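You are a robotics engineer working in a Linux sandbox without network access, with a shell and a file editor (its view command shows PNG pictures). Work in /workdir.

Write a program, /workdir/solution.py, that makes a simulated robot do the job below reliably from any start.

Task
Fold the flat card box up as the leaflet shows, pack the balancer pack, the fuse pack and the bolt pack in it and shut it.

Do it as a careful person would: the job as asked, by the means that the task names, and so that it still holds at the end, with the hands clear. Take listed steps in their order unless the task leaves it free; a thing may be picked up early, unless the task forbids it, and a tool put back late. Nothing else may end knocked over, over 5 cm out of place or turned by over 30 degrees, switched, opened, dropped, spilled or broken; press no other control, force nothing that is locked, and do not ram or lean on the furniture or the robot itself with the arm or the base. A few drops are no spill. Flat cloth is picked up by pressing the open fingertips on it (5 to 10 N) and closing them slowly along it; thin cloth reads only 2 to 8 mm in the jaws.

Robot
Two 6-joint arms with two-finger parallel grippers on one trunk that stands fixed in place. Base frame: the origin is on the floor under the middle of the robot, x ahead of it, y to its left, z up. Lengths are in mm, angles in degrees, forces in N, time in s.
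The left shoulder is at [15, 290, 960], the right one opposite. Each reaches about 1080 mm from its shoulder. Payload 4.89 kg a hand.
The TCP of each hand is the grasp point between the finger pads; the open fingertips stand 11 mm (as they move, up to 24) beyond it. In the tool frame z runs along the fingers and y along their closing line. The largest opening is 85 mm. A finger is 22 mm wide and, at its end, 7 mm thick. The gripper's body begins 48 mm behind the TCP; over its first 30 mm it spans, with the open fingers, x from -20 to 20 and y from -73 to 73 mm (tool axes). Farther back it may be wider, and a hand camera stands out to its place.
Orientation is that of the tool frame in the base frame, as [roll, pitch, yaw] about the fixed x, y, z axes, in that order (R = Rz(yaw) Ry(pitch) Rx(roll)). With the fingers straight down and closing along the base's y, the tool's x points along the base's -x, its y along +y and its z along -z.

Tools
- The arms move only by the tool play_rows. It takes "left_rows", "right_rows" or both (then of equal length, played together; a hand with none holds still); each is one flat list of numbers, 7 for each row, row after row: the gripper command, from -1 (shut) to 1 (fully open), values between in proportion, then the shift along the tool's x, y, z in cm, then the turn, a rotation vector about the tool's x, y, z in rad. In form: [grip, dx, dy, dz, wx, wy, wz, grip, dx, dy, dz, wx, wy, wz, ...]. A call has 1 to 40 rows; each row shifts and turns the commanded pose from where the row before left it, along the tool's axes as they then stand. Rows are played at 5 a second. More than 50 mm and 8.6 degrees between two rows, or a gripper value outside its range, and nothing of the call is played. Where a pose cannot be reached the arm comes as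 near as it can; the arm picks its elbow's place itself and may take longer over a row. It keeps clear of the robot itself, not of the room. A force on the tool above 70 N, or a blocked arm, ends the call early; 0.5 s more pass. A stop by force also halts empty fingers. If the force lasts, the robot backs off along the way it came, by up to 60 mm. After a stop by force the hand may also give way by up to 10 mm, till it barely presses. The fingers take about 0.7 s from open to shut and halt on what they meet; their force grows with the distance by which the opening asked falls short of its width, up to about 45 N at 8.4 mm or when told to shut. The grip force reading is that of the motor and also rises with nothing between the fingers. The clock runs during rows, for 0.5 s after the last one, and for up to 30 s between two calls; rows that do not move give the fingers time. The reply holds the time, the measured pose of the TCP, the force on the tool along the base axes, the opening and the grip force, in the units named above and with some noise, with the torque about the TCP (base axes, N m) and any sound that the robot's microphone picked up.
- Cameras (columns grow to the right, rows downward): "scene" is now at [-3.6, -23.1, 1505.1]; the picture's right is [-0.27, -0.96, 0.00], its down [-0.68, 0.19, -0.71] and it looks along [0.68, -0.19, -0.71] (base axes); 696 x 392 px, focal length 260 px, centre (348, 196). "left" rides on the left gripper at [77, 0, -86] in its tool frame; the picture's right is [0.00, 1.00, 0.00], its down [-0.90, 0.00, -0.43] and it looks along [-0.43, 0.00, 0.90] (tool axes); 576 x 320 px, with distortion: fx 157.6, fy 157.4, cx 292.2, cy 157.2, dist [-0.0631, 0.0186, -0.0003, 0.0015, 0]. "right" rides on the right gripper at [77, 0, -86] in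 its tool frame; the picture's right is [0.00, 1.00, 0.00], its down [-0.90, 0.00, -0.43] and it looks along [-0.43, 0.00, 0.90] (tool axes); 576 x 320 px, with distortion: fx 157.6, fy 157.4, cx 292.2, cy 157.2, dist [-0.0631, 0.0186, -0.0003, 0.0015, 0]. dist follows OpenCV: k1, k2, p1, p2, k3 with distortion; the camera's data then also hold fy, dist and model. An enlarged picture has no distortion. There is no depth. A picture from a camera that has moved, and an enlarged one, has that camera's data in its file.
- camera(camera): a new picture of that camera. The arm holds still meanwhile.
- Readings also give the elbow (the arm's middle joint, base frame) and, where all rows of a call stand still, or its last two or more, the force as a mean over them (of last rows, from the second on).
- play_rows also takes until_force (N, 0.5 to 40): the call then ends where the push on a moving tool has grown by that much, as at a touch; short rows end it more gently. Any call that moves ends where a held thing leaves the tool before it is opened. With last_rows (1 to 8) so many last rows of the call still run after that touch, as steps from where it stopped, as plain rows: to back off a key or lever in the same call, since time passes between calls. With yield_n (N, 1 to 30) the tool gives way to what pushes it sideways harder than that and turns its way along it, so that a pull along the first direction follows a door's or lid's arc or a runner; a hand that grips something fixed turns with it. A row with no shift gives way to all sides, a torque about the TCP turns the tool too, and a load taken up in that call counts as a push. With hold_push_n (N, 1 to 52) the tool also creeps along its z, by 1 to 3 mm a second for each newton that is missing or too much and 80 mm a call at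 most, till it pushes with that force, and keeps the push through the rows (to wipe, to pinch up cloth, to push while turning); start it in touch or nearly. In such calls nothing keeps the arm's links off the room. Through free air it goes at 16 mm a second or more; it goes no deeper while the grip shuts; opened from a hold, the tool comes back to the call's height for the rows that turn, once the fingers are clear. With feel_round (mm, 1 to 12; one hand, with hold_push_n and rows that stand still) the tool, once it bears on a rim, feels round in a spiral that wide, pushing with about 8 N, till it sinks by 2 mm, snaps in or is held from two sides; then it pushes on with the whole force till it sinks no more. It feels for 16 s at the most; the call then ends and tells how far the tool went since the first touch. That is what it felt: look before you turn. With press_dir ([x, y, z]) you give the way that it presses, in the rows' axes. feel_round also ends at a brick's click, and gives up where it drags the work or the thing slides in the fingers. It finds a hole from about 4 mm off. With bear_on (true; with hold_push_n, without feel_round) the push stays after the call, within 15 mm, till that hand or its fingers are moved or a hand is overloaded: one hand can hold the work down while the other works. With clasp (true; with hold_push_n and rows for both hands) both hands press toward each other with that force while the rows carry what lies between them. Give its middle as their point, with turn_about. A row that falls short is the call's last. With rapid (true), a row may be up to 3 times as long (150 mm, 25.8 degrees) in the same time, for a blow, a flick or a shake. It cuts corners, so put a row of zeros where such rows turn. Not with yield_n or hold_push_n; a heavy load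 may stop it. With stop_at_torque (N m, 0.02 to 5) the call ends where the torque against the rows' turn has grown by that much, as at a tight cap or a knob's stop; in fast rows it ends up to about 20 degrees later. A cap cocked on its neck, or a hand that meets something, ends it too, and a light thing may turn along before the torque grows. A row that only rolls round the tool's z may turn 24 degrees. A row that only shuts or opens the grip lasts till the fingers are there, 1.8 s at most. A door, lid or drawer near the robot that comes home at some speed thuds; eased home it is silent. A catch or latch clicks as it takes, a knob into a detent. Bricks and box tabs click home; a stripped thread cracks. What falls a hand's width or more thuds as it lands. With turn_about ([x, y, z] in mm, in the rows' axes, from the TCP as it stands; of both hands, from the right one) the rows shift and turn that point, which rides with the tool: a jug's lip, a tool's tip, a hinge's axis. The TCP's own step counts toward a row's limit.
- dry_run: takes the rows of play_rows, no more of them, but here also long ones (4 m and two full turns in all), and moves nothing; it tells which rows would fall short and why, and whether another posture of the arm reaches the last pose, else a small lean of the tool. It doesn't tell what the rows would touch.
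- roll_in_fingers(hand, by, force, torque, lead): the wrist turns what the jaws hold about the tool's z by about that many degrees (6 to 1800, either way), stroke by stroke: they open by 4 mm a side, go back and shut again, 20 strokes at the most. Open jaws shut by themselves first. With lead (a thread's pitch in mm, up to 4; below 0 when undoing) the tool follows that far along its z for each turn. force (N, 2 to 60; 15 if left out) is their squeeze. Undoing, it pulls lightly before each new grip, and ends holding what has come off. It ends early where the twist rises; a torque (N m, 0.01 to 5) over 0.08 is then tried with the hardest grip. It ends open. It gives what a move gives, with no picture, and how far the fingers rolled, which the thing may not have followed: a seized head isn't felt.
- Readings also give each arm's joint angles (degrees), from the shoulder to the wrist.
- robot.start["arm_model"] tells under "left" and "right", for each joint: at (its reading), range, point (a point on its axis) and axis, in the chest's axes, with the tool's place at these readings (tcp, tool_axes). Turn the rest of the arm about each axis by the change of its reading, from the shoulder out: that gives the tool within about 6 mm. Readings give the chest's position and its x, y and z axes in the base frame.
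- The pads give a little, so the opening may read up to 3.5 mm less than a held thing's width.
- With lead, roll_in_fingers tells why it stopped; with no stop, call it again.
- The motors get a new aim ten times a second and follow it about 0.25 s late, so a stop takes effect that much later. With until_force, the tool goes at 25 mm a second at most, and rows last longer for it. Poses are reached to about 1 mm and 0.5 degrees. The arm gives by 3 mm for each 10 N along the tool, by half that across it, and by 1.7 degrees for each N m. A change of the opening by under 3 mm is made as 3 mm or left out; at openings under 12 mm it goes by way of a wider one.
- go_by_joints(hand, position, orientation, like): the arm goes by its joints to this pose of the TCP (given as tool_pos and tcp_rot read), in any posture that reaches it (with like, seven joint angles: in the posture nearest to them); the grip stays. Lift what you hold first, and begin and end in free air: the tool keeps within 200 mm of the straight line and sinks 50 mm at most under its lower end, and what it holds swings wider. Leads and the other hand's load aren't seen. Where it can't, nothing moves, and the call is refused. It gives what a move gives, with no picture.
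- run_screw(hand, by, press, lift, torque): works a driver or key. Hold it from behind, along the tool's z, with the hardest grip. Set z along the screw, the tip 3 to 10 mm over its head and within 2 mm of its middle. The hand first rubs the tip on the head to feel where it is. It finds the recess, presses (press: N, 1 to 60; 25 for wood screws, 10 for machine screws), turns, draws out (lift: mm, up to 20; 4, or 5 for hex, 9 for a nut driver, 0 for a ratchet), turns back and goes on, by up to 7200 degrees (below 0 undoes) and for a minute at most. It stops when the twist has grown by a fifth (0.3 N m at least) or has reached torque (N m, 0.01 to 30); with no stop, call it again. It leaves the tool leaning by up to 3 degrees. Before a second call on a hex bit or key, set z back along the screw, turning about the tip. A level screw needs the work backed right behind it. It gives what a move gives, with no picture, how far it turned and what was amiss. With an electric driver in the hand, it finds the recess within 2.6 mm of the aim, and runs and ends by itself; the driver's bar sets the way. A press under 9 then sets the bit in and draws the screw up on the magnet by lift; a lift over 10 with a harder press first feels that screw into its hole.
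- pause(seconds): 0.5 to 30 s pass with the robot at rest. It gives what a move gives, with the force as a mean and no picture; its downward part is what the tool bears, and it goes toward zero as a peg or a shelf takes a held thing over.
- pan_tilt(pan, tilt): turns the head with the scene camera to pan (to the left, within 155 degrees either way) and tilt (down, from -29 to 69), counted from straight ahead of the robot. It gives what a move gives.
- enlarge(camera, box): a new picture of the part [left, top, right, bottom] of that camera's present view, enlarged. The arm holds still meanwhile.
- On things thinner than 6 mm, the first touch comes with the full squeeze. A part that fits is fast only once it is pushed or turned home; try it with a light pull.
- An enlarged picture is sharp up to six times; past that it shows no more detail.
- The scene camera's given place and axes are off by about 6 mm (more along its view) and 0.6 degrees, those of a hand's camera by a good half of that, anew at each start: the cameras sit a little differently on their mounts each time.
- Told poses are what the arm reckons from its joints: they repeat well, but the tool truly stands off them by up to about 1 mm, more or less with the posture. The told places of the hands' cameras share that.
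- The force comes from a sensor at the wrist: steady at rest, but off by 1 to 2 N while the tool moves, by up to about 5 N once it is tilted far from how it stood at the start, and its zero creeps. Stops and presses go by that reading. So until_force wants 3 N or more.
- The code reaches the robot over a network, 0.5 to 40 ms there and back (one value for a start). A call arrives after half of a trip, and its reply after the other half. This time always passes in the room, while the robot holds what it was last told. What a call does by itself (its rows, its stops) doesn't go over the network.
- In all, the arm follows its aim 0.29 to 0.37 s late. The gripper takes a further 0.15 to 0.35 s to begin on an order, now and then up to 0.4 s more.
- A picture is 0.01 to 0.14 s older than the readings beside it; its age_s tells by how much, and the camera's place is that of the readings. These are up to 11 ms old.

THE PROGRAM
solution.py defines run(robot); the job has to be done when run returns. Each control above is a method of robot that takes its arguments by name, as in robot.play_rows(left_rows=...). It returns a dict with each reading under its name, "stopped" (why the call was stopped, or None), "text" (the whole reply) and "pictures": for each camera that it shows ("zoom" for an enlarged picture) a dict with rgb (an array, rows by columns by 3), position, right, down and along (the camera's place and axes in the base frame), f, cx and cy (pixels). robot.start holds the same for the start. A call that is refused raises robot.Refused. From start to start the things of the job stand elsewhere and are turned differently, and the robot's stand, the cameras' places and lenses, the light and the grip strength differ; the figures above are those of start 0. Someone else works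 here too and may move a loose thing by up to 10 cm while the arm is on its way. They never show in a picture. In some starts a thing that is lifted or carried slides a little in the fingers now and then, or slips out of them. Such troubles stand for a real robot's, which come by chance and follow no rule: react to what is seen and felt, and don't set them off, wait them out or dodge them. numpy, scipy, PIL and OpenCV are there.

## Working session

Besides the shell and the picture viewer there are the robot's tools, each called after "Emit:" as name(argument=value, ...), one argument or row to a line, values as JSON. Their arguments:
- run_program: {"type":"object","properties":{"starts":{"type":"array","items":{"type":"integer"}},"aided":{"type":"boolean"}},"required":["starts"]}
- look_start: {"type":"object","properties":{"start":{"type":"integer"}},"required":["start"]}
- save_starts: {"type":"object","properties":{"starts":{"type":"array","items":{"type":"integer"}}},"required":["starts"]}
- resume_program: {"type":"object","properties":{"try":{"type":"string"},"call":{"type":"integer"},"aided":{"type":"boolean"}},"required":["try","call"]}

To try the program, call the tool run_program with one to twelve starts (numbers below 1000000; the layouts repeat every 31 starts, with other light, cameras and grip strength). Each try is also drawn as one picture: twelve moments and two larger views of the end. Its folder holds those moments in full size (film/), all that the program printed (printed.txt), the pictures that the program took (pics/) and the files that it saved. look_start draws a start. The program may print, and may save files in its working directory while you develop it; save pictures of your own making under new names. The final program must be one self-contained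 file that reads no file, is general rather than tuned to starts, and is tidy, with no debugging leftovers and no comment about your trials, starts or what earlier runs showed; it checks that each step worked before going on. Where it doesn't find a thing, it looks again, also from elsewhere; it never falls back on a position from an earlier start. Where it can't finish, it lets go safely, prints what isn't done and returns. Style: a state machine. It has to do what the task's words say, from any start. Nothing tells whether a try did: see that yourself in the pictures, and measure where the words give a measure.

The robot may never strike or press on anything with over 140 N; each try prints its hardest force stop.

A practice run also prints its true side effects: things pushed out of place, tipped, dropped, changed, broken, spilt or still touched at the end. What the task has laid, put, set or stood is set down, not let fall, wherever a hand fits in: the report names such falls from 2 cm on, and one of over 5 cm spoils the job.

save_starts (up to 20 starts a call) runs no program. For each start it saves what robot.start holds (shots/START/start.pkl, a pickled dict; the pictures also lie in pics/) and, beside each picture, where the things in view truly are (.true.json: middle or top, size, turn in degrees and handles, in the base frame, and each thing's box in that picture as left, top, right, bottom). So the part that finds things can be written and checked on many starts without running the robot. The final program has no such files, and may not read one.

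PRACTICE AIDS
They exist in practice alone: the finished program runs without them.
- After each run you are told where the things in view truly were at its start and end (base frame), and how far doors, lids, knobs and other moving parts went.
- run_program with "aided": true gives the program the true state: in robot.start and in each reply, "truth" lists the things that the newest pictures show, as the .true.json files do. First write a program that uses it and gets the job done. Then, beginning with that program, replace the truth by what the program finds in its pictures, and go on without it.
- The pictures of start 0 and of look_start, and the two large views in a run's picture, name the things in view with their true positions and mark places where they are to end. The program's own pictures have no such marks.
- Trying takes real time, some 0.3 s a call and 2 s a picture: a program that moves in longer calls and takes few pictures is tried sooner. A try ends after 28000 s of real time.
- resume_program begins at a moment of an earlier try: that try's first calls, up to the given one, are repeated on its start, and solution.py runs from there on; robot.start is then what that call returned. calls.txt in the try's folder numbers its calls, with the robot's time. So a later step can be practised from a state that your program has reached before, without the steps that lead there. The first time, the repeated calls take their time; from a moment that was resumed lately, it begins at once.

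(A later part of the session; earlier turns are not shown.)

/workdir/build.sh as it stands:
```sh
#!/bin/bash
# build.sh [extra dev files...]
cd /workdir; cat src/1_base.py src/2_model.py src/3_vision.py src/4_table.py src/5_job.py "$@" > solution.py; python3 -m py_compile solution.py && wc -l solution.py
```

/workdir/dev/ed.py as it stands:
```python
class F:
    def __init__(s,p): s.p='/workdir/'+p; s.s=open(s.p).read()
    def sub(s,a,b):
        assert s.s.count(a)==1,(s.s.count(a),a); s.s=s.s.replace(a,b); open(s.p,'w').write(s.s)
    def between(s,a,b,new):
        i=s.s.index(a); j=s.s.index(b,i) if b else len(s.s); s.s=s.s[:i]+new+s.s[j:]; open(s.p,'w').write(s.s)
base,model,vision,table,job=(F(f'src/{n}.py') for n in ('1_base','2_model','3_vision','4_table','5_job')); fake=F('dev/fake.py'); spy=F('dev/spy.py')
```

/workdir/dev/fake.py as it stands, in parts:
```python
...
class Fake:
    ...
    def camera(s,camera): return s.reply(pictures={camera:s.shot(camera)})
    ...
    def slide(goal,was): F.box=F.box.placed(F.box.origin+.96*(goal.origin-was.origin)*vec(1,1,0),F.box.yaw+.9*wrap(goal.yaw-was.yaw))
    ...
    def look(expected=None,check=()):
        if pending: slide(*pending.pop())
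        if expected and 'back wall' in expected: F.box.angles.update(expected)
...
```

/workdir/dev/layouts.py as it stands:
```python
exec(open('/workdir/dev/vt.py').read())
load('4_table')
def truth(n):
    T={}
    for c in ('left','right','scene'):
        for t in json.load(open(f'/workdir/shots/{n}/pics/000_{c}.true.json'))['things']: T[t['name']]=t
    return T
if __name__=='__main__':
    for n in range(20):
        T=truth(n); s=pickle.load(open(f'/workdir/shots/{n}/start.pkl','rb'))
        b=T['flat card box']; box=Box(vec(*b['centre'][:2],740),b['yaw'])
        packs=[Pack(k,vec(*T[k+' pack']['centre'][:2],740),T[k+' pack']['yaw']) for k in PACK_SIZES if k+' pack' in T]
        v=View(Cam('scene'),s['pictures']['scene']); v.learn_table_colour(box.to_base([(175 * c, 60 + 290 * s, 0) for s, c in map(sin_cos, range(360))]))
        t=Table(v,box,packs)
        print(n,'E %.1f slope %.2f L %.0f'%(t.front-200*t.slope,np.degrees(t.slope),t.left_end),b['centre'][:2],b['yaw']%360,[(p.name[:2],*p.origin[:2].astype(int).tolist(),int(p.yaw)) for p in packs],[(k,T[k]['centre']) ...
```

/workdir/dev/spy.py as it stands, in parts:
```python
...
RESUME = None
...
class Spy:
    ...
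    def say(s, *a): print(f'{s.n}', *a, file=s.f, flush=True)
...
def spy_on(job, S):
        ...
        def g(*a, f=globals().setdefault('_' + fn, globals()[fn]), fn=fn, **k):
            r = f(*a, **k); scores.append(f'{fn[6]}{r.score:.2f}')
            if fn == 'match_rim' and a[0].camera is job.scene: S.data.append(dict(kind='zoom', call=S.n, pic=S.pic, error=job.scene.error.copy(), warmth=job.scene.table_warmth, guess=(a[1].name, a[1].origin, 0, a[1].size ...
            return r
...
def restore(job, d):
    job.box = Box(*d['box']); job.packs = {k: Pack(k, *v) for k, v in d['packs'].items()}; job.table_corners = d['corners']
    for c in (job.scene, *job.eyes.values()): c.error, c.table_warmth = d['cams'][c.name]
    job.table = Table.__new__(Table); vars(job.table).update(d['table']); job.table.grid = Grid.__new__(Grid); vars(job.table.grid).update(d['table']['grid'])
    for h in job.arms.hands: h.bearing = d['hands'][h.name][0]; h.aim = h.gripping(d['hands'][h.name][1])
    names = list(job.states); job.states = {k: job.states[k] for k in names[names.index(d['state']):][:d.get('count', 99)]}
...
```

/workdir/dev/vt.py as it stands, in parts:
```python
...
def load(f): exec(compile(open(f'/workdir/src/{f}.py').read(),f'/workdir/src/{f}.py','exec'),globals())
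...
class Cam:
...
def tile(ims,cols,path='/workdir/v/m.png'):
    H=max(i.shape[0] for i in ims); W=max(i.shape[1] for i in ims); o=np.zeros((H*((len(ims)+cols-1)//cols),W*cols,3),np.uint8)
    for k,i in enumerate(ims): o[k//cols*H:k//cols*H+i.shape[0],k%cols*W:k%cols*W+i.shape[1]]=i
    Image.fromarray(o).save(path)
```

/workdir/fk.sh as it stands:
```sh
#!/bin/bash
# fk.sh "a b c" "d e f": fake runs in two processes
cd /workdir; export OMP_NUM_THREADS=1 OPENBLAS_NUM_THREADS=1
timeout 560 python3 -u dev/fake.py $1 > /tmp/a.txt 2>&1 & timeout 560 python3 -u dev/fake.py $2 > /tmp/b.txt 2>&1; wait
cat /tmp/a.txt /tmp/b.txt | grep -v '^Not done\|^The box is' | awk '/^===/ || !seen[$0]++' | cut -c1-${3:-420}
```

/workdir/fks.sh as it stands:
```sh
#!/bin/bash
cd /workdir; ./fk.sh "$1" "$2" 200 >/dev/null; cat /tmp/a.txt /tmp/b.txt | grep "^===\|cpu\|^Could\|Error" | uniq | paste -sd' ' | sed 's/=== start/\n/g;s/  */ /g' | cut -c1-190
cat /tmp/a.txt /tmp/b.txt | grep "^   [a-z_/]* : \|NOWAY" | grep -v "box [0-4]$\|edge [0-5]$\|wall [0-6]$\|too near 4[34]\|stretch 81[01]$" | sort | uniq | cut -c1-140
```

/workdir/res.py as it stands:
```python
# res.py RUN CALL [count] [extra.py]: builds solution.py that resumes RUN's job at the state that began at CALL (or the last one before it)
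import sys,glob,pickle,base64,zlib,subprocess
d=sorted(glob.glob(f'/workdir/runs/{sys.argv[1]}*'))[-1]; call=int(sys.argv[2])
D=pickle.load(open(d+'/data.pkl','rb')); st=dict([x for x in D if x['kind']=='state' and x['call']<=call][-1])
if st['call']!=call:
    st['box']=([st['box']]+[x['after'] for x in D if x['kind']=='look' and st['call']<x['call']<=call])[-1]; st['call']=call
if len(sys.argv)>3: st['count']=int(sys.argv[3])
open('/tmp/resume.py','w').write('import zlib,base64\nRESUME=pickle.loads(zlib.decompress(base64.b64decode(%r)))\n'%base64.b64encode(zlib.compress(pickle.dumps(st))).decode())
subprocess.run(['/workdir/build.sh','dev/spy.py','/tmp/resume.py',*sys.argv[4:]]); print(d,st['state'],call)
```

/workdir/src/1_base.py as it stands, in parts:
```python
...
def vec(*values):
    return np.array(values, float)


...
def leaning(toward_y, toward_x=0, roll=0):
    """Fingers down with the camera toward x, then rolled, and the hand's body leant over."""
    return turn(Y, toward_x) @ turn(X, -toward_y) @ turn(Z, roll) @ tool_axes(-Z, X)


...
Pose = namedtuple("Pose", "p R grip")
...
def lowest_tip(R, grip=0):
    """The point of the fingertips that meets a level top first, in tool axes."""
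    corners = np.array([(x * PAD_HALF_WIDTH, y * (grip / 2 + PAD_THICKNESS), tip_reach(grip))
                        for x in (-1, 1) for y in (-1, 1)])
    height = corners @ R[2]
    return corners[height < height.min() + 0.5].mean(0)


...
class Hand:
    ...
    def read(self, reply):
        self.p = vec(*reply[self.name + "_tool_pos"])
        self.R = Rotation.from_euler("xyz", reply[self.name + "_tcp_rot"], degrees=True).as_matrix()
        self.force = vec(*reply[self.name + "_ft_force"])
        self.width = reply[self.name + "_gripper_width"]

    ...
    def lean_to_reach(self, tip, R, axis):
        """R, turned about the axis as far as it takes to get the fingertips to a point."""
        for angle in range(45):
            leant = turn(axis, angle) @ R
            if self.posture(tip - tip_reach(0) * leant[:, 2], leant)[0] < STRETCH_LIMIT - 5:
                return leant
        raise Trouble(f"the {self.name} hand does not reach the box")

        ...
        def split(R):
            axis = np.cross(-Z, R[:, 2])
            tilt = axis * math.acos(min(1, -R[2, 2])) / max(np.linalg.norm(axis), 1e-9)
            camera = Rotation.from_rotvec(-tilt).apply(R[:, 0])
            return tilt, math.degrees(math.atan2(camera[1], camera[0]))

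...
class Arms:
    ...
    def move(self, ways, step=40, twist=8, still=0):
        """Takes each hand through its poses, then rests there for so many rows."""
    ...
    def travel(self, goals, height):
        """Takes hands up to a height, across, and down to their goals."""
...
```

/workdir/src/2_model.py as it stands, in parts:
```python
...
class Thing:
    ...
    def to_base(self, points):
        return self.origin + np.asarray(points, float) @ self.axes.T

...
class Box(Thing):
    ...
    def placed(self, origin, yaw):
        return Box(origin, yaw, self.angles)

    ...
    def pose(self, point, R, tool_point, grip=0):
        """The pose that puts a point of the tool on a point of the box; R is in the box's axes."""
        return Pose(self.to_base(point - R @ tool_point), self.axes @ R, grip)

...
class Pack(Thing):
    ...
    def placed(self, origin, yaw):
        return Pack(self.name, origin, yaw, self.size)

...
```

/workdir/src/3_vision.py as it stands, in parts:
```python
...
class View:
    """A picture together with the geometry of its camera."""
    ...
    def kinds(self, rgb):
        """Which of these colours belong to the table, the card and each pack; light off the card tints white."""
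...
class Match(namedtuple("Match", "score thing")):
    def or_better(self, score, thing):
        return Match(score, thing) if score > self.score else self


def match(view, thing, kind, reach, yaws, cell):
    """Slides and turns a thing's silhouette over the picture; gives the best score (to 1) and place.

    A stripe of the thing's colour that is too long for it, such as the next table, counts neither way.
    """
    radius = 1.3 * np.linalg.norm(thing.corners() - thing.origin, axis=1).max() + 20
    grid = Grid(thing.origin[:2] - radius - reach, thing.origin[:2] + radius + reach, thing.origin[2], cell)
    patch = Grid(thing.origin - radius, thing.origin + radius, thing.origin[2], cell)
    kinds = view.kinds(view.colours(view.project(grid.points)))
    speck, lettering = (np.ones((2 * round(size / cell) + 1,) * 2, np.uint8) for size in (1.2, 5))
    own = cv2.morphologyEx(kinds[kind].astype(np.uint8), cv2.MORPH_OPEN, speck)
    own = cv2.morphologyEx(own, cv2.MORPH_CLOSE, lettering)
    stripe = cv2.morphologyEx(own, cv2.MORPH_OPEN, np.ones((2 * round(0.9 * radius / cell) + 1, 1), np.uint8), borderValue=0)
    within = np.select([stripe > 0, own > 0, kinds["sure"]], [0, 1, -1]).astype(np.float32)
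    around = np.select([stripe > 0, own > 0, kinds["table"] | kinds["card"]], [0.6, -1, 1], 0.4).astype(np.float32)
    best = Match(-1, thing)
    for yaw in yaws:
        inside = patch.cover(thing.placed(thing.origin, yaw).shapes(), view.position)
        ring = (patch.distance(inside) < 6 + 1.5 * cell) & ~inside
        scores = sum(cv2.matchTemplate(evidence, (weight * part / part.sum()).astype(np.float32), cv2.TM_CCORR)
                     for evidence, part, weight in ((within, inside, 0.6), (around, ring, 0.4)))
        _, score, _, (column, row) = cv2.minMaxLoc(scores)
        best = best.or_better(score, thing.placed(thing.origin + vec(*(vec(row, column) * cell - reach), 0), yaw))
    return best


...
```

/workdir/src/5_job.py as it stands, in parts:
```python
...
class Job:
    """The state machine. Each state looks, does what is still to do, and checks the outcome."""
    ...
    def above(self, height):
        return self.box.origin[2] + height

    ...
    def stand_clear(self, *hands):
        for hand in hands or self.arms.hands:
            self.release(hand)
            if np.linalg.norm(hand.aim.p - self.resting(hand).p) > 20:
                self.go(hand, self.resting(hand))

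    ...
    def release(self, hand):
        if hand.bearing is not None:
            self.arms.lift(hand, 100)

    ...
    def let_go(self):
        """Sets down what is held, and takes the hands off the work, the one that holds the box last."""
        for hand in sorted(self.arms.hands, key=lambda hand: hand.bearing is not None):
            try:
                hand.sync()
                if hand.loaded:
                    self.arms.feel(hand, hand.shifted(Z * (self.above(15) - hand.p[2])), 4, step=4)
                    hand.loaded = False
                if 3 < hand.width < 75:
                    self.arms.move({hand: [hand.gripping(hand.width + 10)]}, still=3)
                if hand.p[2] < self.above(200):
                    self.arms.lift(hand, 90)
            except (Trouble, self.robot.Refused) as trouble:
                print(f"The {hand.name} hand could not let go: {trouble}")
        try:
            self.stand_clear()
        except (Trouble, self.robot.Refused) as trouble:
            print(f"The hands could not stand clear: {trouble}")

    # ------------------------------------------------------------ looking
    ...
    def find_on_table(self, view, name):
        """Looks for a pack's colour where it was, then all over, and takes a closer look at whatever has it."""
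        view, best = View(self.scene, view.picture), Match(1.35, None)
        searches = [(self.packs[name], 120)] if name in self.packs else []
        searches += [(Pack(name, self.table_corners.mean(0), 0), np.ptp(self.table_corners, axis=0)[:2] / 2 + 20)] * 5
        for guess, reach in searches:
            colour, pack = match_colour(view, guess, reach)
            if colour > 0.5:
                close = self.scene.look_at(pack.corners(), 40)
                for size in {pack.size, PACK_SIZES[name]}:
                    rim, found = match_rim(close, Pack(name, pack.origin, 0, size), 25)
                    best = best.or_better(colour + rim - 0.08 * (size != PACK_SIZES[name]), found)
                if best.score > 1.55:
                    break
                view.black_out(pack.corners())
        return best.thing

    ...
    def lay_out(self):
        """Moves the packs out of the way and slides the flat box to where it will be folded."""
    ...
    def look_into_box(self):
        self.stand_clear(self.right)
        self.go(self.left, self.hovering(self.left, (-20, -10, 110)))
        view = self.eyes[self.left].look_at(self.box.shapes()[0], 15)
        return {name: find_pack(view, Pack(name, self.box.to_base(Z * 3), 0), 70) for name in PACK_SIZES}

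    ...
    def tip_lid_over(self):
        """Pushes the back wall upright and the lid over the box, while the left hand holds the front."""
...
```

```bash
cd /workdir && cat > /tmp/e.py <<'EOF'
exec(open('/workdir/dev/ed.py').read())
job.between("    def slide(self, goal, spots):","        self.arms.move({hand: [pose] for hand, pose in downs.items()}",'''    def slide(self, goal, spots):
        """Presses fingertips on the box and draws it along.

        They slip a little, so they go farther. One that the box only turns about presses lightly, or it would brake it.
        """
        shifts = {hand: goal.to_base(point) - self.box.to_base(point) for hand, (point, _) in spots.items()}
        longest = max(np.linalg.norm(shift) for shift in shifts.values())
        downs, ends = {}, {}
        for hand, (point, R) in spots.items():
            self.release(hand)
            start, R = self.box.to_base(point), goal.axes @ R
            end, press = start + 1.1 * shifts[hand], 2.5 + 6.5 * np.linalg.norm(shifts[hand]) / longest
            for place in (start, end):
                R = hand.lean_to_reach(place + Z * 60, R, np.cross(place - hand.shoulder, Z))
            downs[hand], ends[hand] = (Pose(place - Z * press - R @ lowest_tip(R), R, 0) for place in (start, end))
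        self.arms.travel({hand: pose._replace(p=pose.p + Z * 18) for hand, pose in downs.items()}, self.above(105))
''')
EOF
python3 /tmp/e.py; cat > /tmp/x.py <<'EOF'
def run(robot):
    S = Spy(robot); job = Job(S); spy_on(job, S); restore(job, RESUME); rng=np.random.default_rng(1)
    spots = {job.left: (vec(40, -110, 3), leaning(-20)), job.right: (vec(20, 170, 3), leaning(0))}
    for i in range(12):
        try:
            S.say('==',i); job.lay_out()
            g=job.box.placed(vec(560+rng.uniform(130,200),rng.uniform(-320,-280),job.box.origin[2]),rng.uniform(150,203)); S.say('== away'); job.slide(g,spots)
        except Trouble as e: job.let_go()
EOF
python3 res.py 056_start0 22 1 /tmp/x.py
```

```text
1785 solution.py
/workdir/runs/056_start0 lay the flat box along the table's edge 22
```

Emit:
resume_program(
  try="056_start0",
  call=22,
  aided=true,
)

```text
start 0: the program ran to its end; ended at 272 s after 152 calls; force stops 0; side effects: none; picture: runs/058_start0/film.png
truly, at the start (base frame, mm): flat card box middle [752.0, -297.0, 741.0], turned 147.0 degrees; balancer pack middle [889.0, -6.0, 749.0], turned 141.0 degrees; flat card box inside top [751.0, -299.0, 743.0], turned 147.0 degrees; fuse pack middle [934.0, -94.0, 748.0], turned -33.0 degrees; bolt pack middle [717.0, -8.0, 748.0], turned 142.0 degrees; flat card box right lid wing middle [550.0, -406.0, 741.0], turned to 0.0 degrees (shut 90.0, open 0.0); flat card box right back ear middle [597.0, -315.0, 741.0], turned to 0.0 degrees (shut 90.0, open 0.0); flat card box lid middle [642.0, -463.0, 741.0], turned to -0.0 degrees (shut 90.0, open 0.0); flat card box lid flap middle [591.0, -539.0, 741.0], turned to 0.0 degrees (shut 90.0, open 0.0); flat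 card box back wall middle [695.0, -382.0, 741.0], turned to -0.0 degrees (shut 90.0, open 0.0); flat card box right side middle [652.0, -231.0, 741.0], turned to 0.0 degrees (shut 90.0, open 0.0); flat card box left lid wing middle [730.0, -525.0, 741.0], turned to 0.0 degrees (shut 90.0, open 0.0); flat card box left back ear middle [796.0, -446.0, 741.0], turned to 0.0 degrees (shut 90.0, open 0.0); flat card box right front ear middle [707.0, -148.0, 741.0], turned to -0.0 degrees (shut 90.0, open 0.0); folded red t-shirt middle [790.0, 253.0, 771.0], turned -89.0 degrees; folded red t-shirt middle [794.0, 246.0, 750.0], turned -91.0 degrees
truly, at the end (base frame, mm): flat card box middle [748.0, -302.0, 742.0], turned -164.0 degrees; balancer pack middle [889.0, -6.0, 749.0], turned 141.0 degrees; flat card box inside top [749.0, -304.0, 743.0], turned -164.0 degrees; fuse pack middle [934.0, -94.0, 748.0], turned -33.0 degrees; bolt pack middle [717.0, -8.0, 748.0], turned 142.0 degrees; flat card box lid middle [802.0, -493.0, 741.0], turned to 0.0 degrees (shut 90.0, open 0.0); flat card box front wall middle [720.0, -204.0, 742.0], turned to -0.0 degrees (shut 90.0, open 0.0); flat card box wall top middle [712.0, -174.0, 742.0], turned to 0.3 degrees (shut 90.0, open 0.0); flat card box back wall middle [776.0, -400.0, 742.0], turned to -0.0 degrees (shut 90.0, open 0.0); flat card box inner wall middle [704.0, -145.0, 742.0], turned to -0.0 degrees (shut 90.0, open 0.0); flat card box right front ear middle [606.0, -238.0, 742.0], turned to 0.2 degrees (shut 90.0, open 0.0); flat card box left lid wing middle [907.0, -467.0, 742.0], turned to 0.1 degrees (shut 90.0, open 0.0); flat card box right lid wing middle [699.0, -525.0, 742.0], turned to 0.1 degrees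 (shut 90.0, open 0.0); flat card box lid flap middle [827.0, -581.0, 742.0], turned to 0.1 degrees (shut 90.0, open 0.0); flat card box left back ear middle [890.0, -366.0, 742.0], turned to 0.0 degrees (shut 90.0, open 0.0); flat card box right side middle [633.0, -334.0, 742.0], turned to 0.0 degrees (shut 90.0, open 0.0)
truly, parts that move: flat card box right lid wing turns from 90 (shut) to 0 (open) degrees: 0 at the start, 0 to 0.1 on the way, 0.1 at the end; flat card box right back ear turns from 90 (shut) to 0 (open) degrees: 0 at the start, 0 to 0 on the way, 0 at the end; flat card box lid turns from 90 (shut) to 0 (open) degrees: -0 at the start, -0 to -0 on the way, 0 at the end; flat card box lid flap turns from 90 (shut) to 0 (open) degrees: 0 at the start, 0 to 0.1 on the way, 0.1 at the end; flat card box back wall turns from 90 (shut) to 0 (open) degrees: -0 at the start, -0 to -0 on the way, -0 at the end; flat card box right side turns from 90 (shut) to 0 (open) degrees: 0 at the start, -1.3 to 0 on the way, 0 at the end; flat card box left lid wing turns from 90 (shut) to 0 (open) degrees: 0 at the start, 0 to 0.1 on the way, 0.1 at the end; flat card box left back ear turns from 90 (shut) to 0 (open) degrees: 0 at the start, 0 to 0 on the way, 0 at the end
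```

```bash
cd /workdir && grep -v "slide ->\|spot" runs/058_start0/log.txt | sed 's/  */ /g;s/ err.*//;s/^[0-9]* look //' | paste -sd' ' | sed 's/[0-9]* == \([0-9]\)/\n\1/g;s/[0-9]* == away.*//' | cut -c1-200;  grep -v "slide ->\|spot" runs/058_start0/log.txt | sed 's/  */ /g;s/ err.*//;s/^[0-9]* look //' | paste -sd' ' | sed 's/[0-9]* == \([0-9]\)/\n\1/g' | sed 's/[0-9]* == away.*//' | cut -c1-170; for n in 0 8 12 13; do grep "STOP\|heard\|NONE\|FAIL" runs/056_start$n/log.txt | sed 's/  */ /g' | cut -c1-70 | paste -sd'|'; grep -c "lock_front L" runs/056_start$n/moves.txt; done; grep -c "lock_front L" runs/056_start19/moves.txt
```

```text
0 [ 752. -296.6] 146.5 [ 640.8 -272.6] 172.3 [ 628.5 -274.8] 178.3 

0 [ 752. -296.6] 146.5 [ 640.8 -272.6] 172.3 [ 628.5 -274.8] 178.3 
1 [ 670.1 -271.3] 175.9 [ 627.2 -275.4] 179.8 
2 [ 761.3 -310.3] 173.6 [ 627.2 -276.4] 179.4 
3 [ 753.8 -306.5] 179.5 [ 626. -276.] 180.4 
4 [ 695.3 -292.2] 178.9 [ 626.5 -274.7] 180.0 
5 [ 710.5 -288.9] 168.8 [ 628. -275.2] 178.4 
6 [ 726.1 -316.8] 172.7 [ 627.6 -276.2] 179.2 
7 [ 707.4 -313. ] 188.4 [ 627.2 -276.2] 181.5 
8 [ 712.2 -306.5] 199.2 [ 629.1 -278.5] 182.5 [ 625.5 -275.1] 180.6 
9 [ 763.6 -294.6] 179.2 [ 626.5 -275.9] 180.8 
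10 [ 713.9 -317.5] 198.9 [ 627.9 -279.1] 182.2 [ 626.1 -275.6] 180.7 
11 [ 731.1 -319. ] 182.7 [ 626.7 -276.1] 181.2 
112 STOP stopped in row 7 (right hand): the force on the tool passed i|112 slide FAILED stopped in row 7 (right hand): the force on the tool |270 heard click, click close_front/lock_front
3
108 table balancer NONE c0.48 c0.34 c0.34 c0.34 c0.34 c0.34|226 heard click, click close_front/lock_front|237 table balancer NONE c0.44 c0.32 c0.32 c0.32 c0.32 c0.32
3
167 heard click, click close_front/lock_front
3
190 STOP stopped in row 8 (left hand): the held thing left the tool; t|200 heard click, click close_front/lock_front
3
1
```

```bash
cd /workdir; grep -h " table " runs/056_start{0,8,12,13}/log.txt | awk '{printf "%s:%s%s ", substr($3,1,2), $(NF-1), $NF}'; echo; grep -h " spot " runs/056_start*/log.txt | sed 's/.* err \[[^]]*\] *-*[0-9]* //' | paste -sd'|'; cat > dev/t7.py <<'EOF'
exec(open('/workdir/dev/layouts.py').read().split("if __name__")[0])
ims=[]
for a in sys.argv[1:]:
    run,i=a.split(':'); x=[x for x in pickle.load(open(f'/workdir/runs/{run}/data.pkl','rb')) if x['kind']=='table'][int(i)]
    c=Cam('scene'); c.error=x['error']; c.table_warmth=x['warmth']; v=View(c,x['pic']); k=v.kinds(v.rgb); m=np.zeros_like(x['pic']['rgb'])
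    for n,col in (('table',(70,70,70)),('card',(120,70,20)),('white',(255,255,255)),('blue',(0,120,255)),('yellow',(255,255,0))): m[k[n]]=col
    ims+=[x['pic']['rgb'],m]; print(x['warmth'])
tile(ims,2)
EOF
python3 dev/t7.py 056_start8:2
```

```text
ba:c0.86r0.97 fu:c0.61r0.98 bo:c0.82r0.98 ba:c0.90r1.00 fu:c0.69r1.00 bo:c0.89r0.99 ba:c0.90r1.00 fu:c0.69r1.00 bo:c0.89r0.99 ba:c0.90r1.00 fu:c0.69r1.00 bo:c0.89r0.99 ba:c0.78r0.99 fu:c0.69r1.00 bo:c0.95r0.99 ba:c0.77r0.99 fu:c0.69r1.00 bo:c0.96r0.99 ba:c0.34c0.34 fu:c0.57r1.00 bo:c0.87r0.99 ba:c0.32c0.32 fu:c0.57r1.00 bo:c0.87r0.98 ba:c0.80r1.00 fu:c0.61r1.00 bo:c0.96r1.00 ba:c0.77r1.00 fu:c0.68r1.00 bo:c0.96r1.00 ba:c0.72r1.00 fu:c0.69r1.00 bo:c0.97r1.00 ba:c0.71r1.00 fu:c0.68r1.00 bo:c0.96r1.00 ba:c0.83r0.99 fu:c0.61r1.00 bo:c0.79r0.99 ba:c0.75r1.00 fu:c0.70r1.00 bo:c0.85r0.99 ba:c0.81r0.99 fu:c0.60r1.00 bo:c0.95r0.99 ba:c0.80r1.00 fu:c0.59r1.00 bo:c0.94r0.99 
c0.89 r0.99 r0.98|r0.79 r1.00|r1.00|r0.82 r0.99|r1.00|r0.91 r1.00|c0.96 r1.00 r0.99|r0.94 r0.99|r1.00|r0.99 r0.99|r0.99|r0.83 r0.99|r0.99|r0.83 r0.97|c0.85 r0.99 r1.00|r0.97 r1.00|r0.83 c0.79|r0.77 r0.95|c0.94 r0.99 r1.00|r0.95 r1.00|r1.00|r0.91 r1.00|r0.99|r0.93 r0.86 c0.63|c0.95 r0.99 r1.00|r0.93 r1.00|c0.96 r0.99 r0.96|r0.86 r1.00|r1.00|r0.96 r0.99|r0.77 c0.71|r0.80 r0.91|c0.96 r0.99 r1.00|r0.77 r1.00|r1.00|r0.76 r0.99|r0.96|r0.70 r0.99|c0.87 r0.98 r1.00|r0.93 r1.00|r1.00|r0.94 r1.00|r0.94|r0.82 r1.00
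-0.15523602
```

View /workdir/v/m.png

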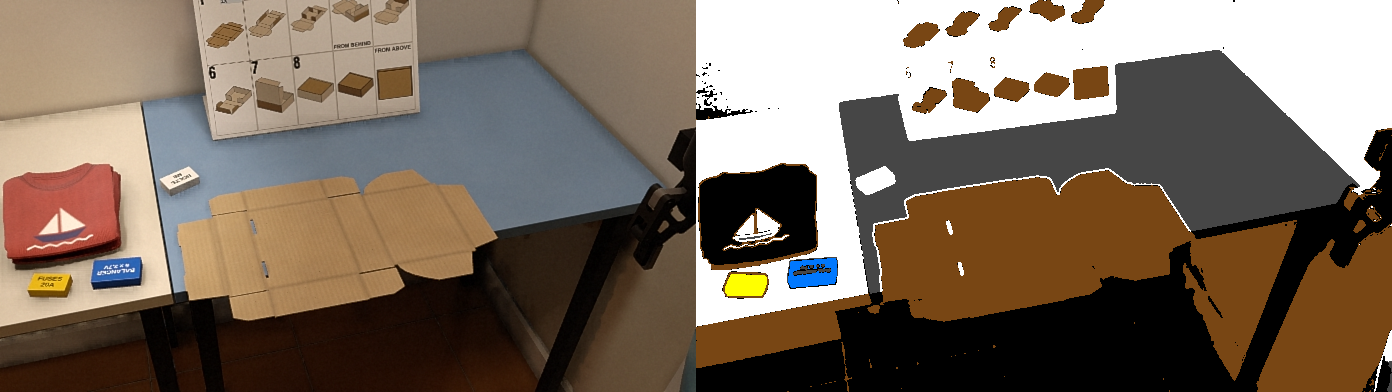

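```bash
cd /workdir && cat > /tmp/e.py <<'EOF'
exec(open('/workdir/dev/ed.py').read())
vision.sub('''kinds["table"] | kinds["card"]], [0.6, -1, 1], 0.4)''','''kinds["table"] | kinds["card"]], [0.6, -1, 1], 0.6)''')
job.sub("Match(1.35, None)","Match(1.12, None)"); job.sub("if colour > 0.5:","if colour > 0.4:")
job.sub("best.or_better(colour + rim - 0.08","best.or_better(rim + colour / 2 - 0.08"); job.sub("best.score > 1.55","best.score > 1.24")
job.sub("""        self.stand_clear(self.right)
        self.tip_lid_over()
""","""        self.stand_clear()
        self.look(check=["back wall", "lid", "flap"])
        self.tip_lid_over()
""")
spy.sub("scores.append(f'{fn[6]}{r.score:.2f}')","scores.append(f'{fn[6]}{r.score:.2f}' + (f'HELD{(r.thing.origin - a[1].origin)[:2]}' if len(a) > 3 else ''))")
spy.sub("if fn == 'match_rim' and a[0].camera is job.scene: S.data.append(dict(kind='zoom', call=S.n, pic=S.pic, error=job.scene.error.copy(), warmth=job.scene.table_warmth, guess=(a[1].name, a[1].origin, 0, a[1].size), T=S.T))",
"if fn == 'match_rim' and (a[0].camera is job.scene or len(a) > 3): S.data.append(dict(kind='held' if len(a) > 3 else 'zoom', call=S.n, pic=S.pic, error=a[0].camera.error.copy(), warmth=a[0].camera.table_warmth, guess=(a[1].name, a[1].origin, a[1].yaw, a[1].size), T=S.T))")
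EOF
python3 /tmp/e.py; ./fks.sh "12" "9"; ./build.sh dev/spy.py; cat > sm.sh <<'EOF'
#!/bin/bash
# sm.sh RUN: short summary of each start's log
cd /workdir/runs; for d in $1_*; do echo "-- $d $(grep -c 'lock_front L' $d/moves.txt)lock $(grep -c 'slide ->' $d/log.txt)slides $(grep '  carry' $d/log.txt | grep -v FAILED | sed 's/^[0-9]* *carry \(..\).* \(l\|r\)[a-z]* (\(.*\)) .*/\1:\2\3/;s/, /,/g' | paste -sd' ') $(grep -o 'r[0-9.]*HELD\[[^]]*\]' $d/log.txt | sed 's/HELD//;s/\. */,/2g;s/ //g' | paste -sd' ')"
grep "STOP\|NONE\|FAIL\|TROUBLE\|thud\|Error" $d/log.txt | grep -v "left the tool.*close_fr" | sed 's/  */ /g;s/stopped in row//;s/; the commanded pose is now the measured one//' | cut -c1-130 | head -${2:-6}; done
EOF
chmod +x sm.sh
```

```text
 12 (610, 50) 674 s, cpu 23 s; ba:r15 fu:l0 fu:l0 bo:r8 bo:r0 
 9 (610, 100) 659 s, cpu 22 s; ba:l34 fu:r25 fu:l0 bo:r0
1776 solution.py
```

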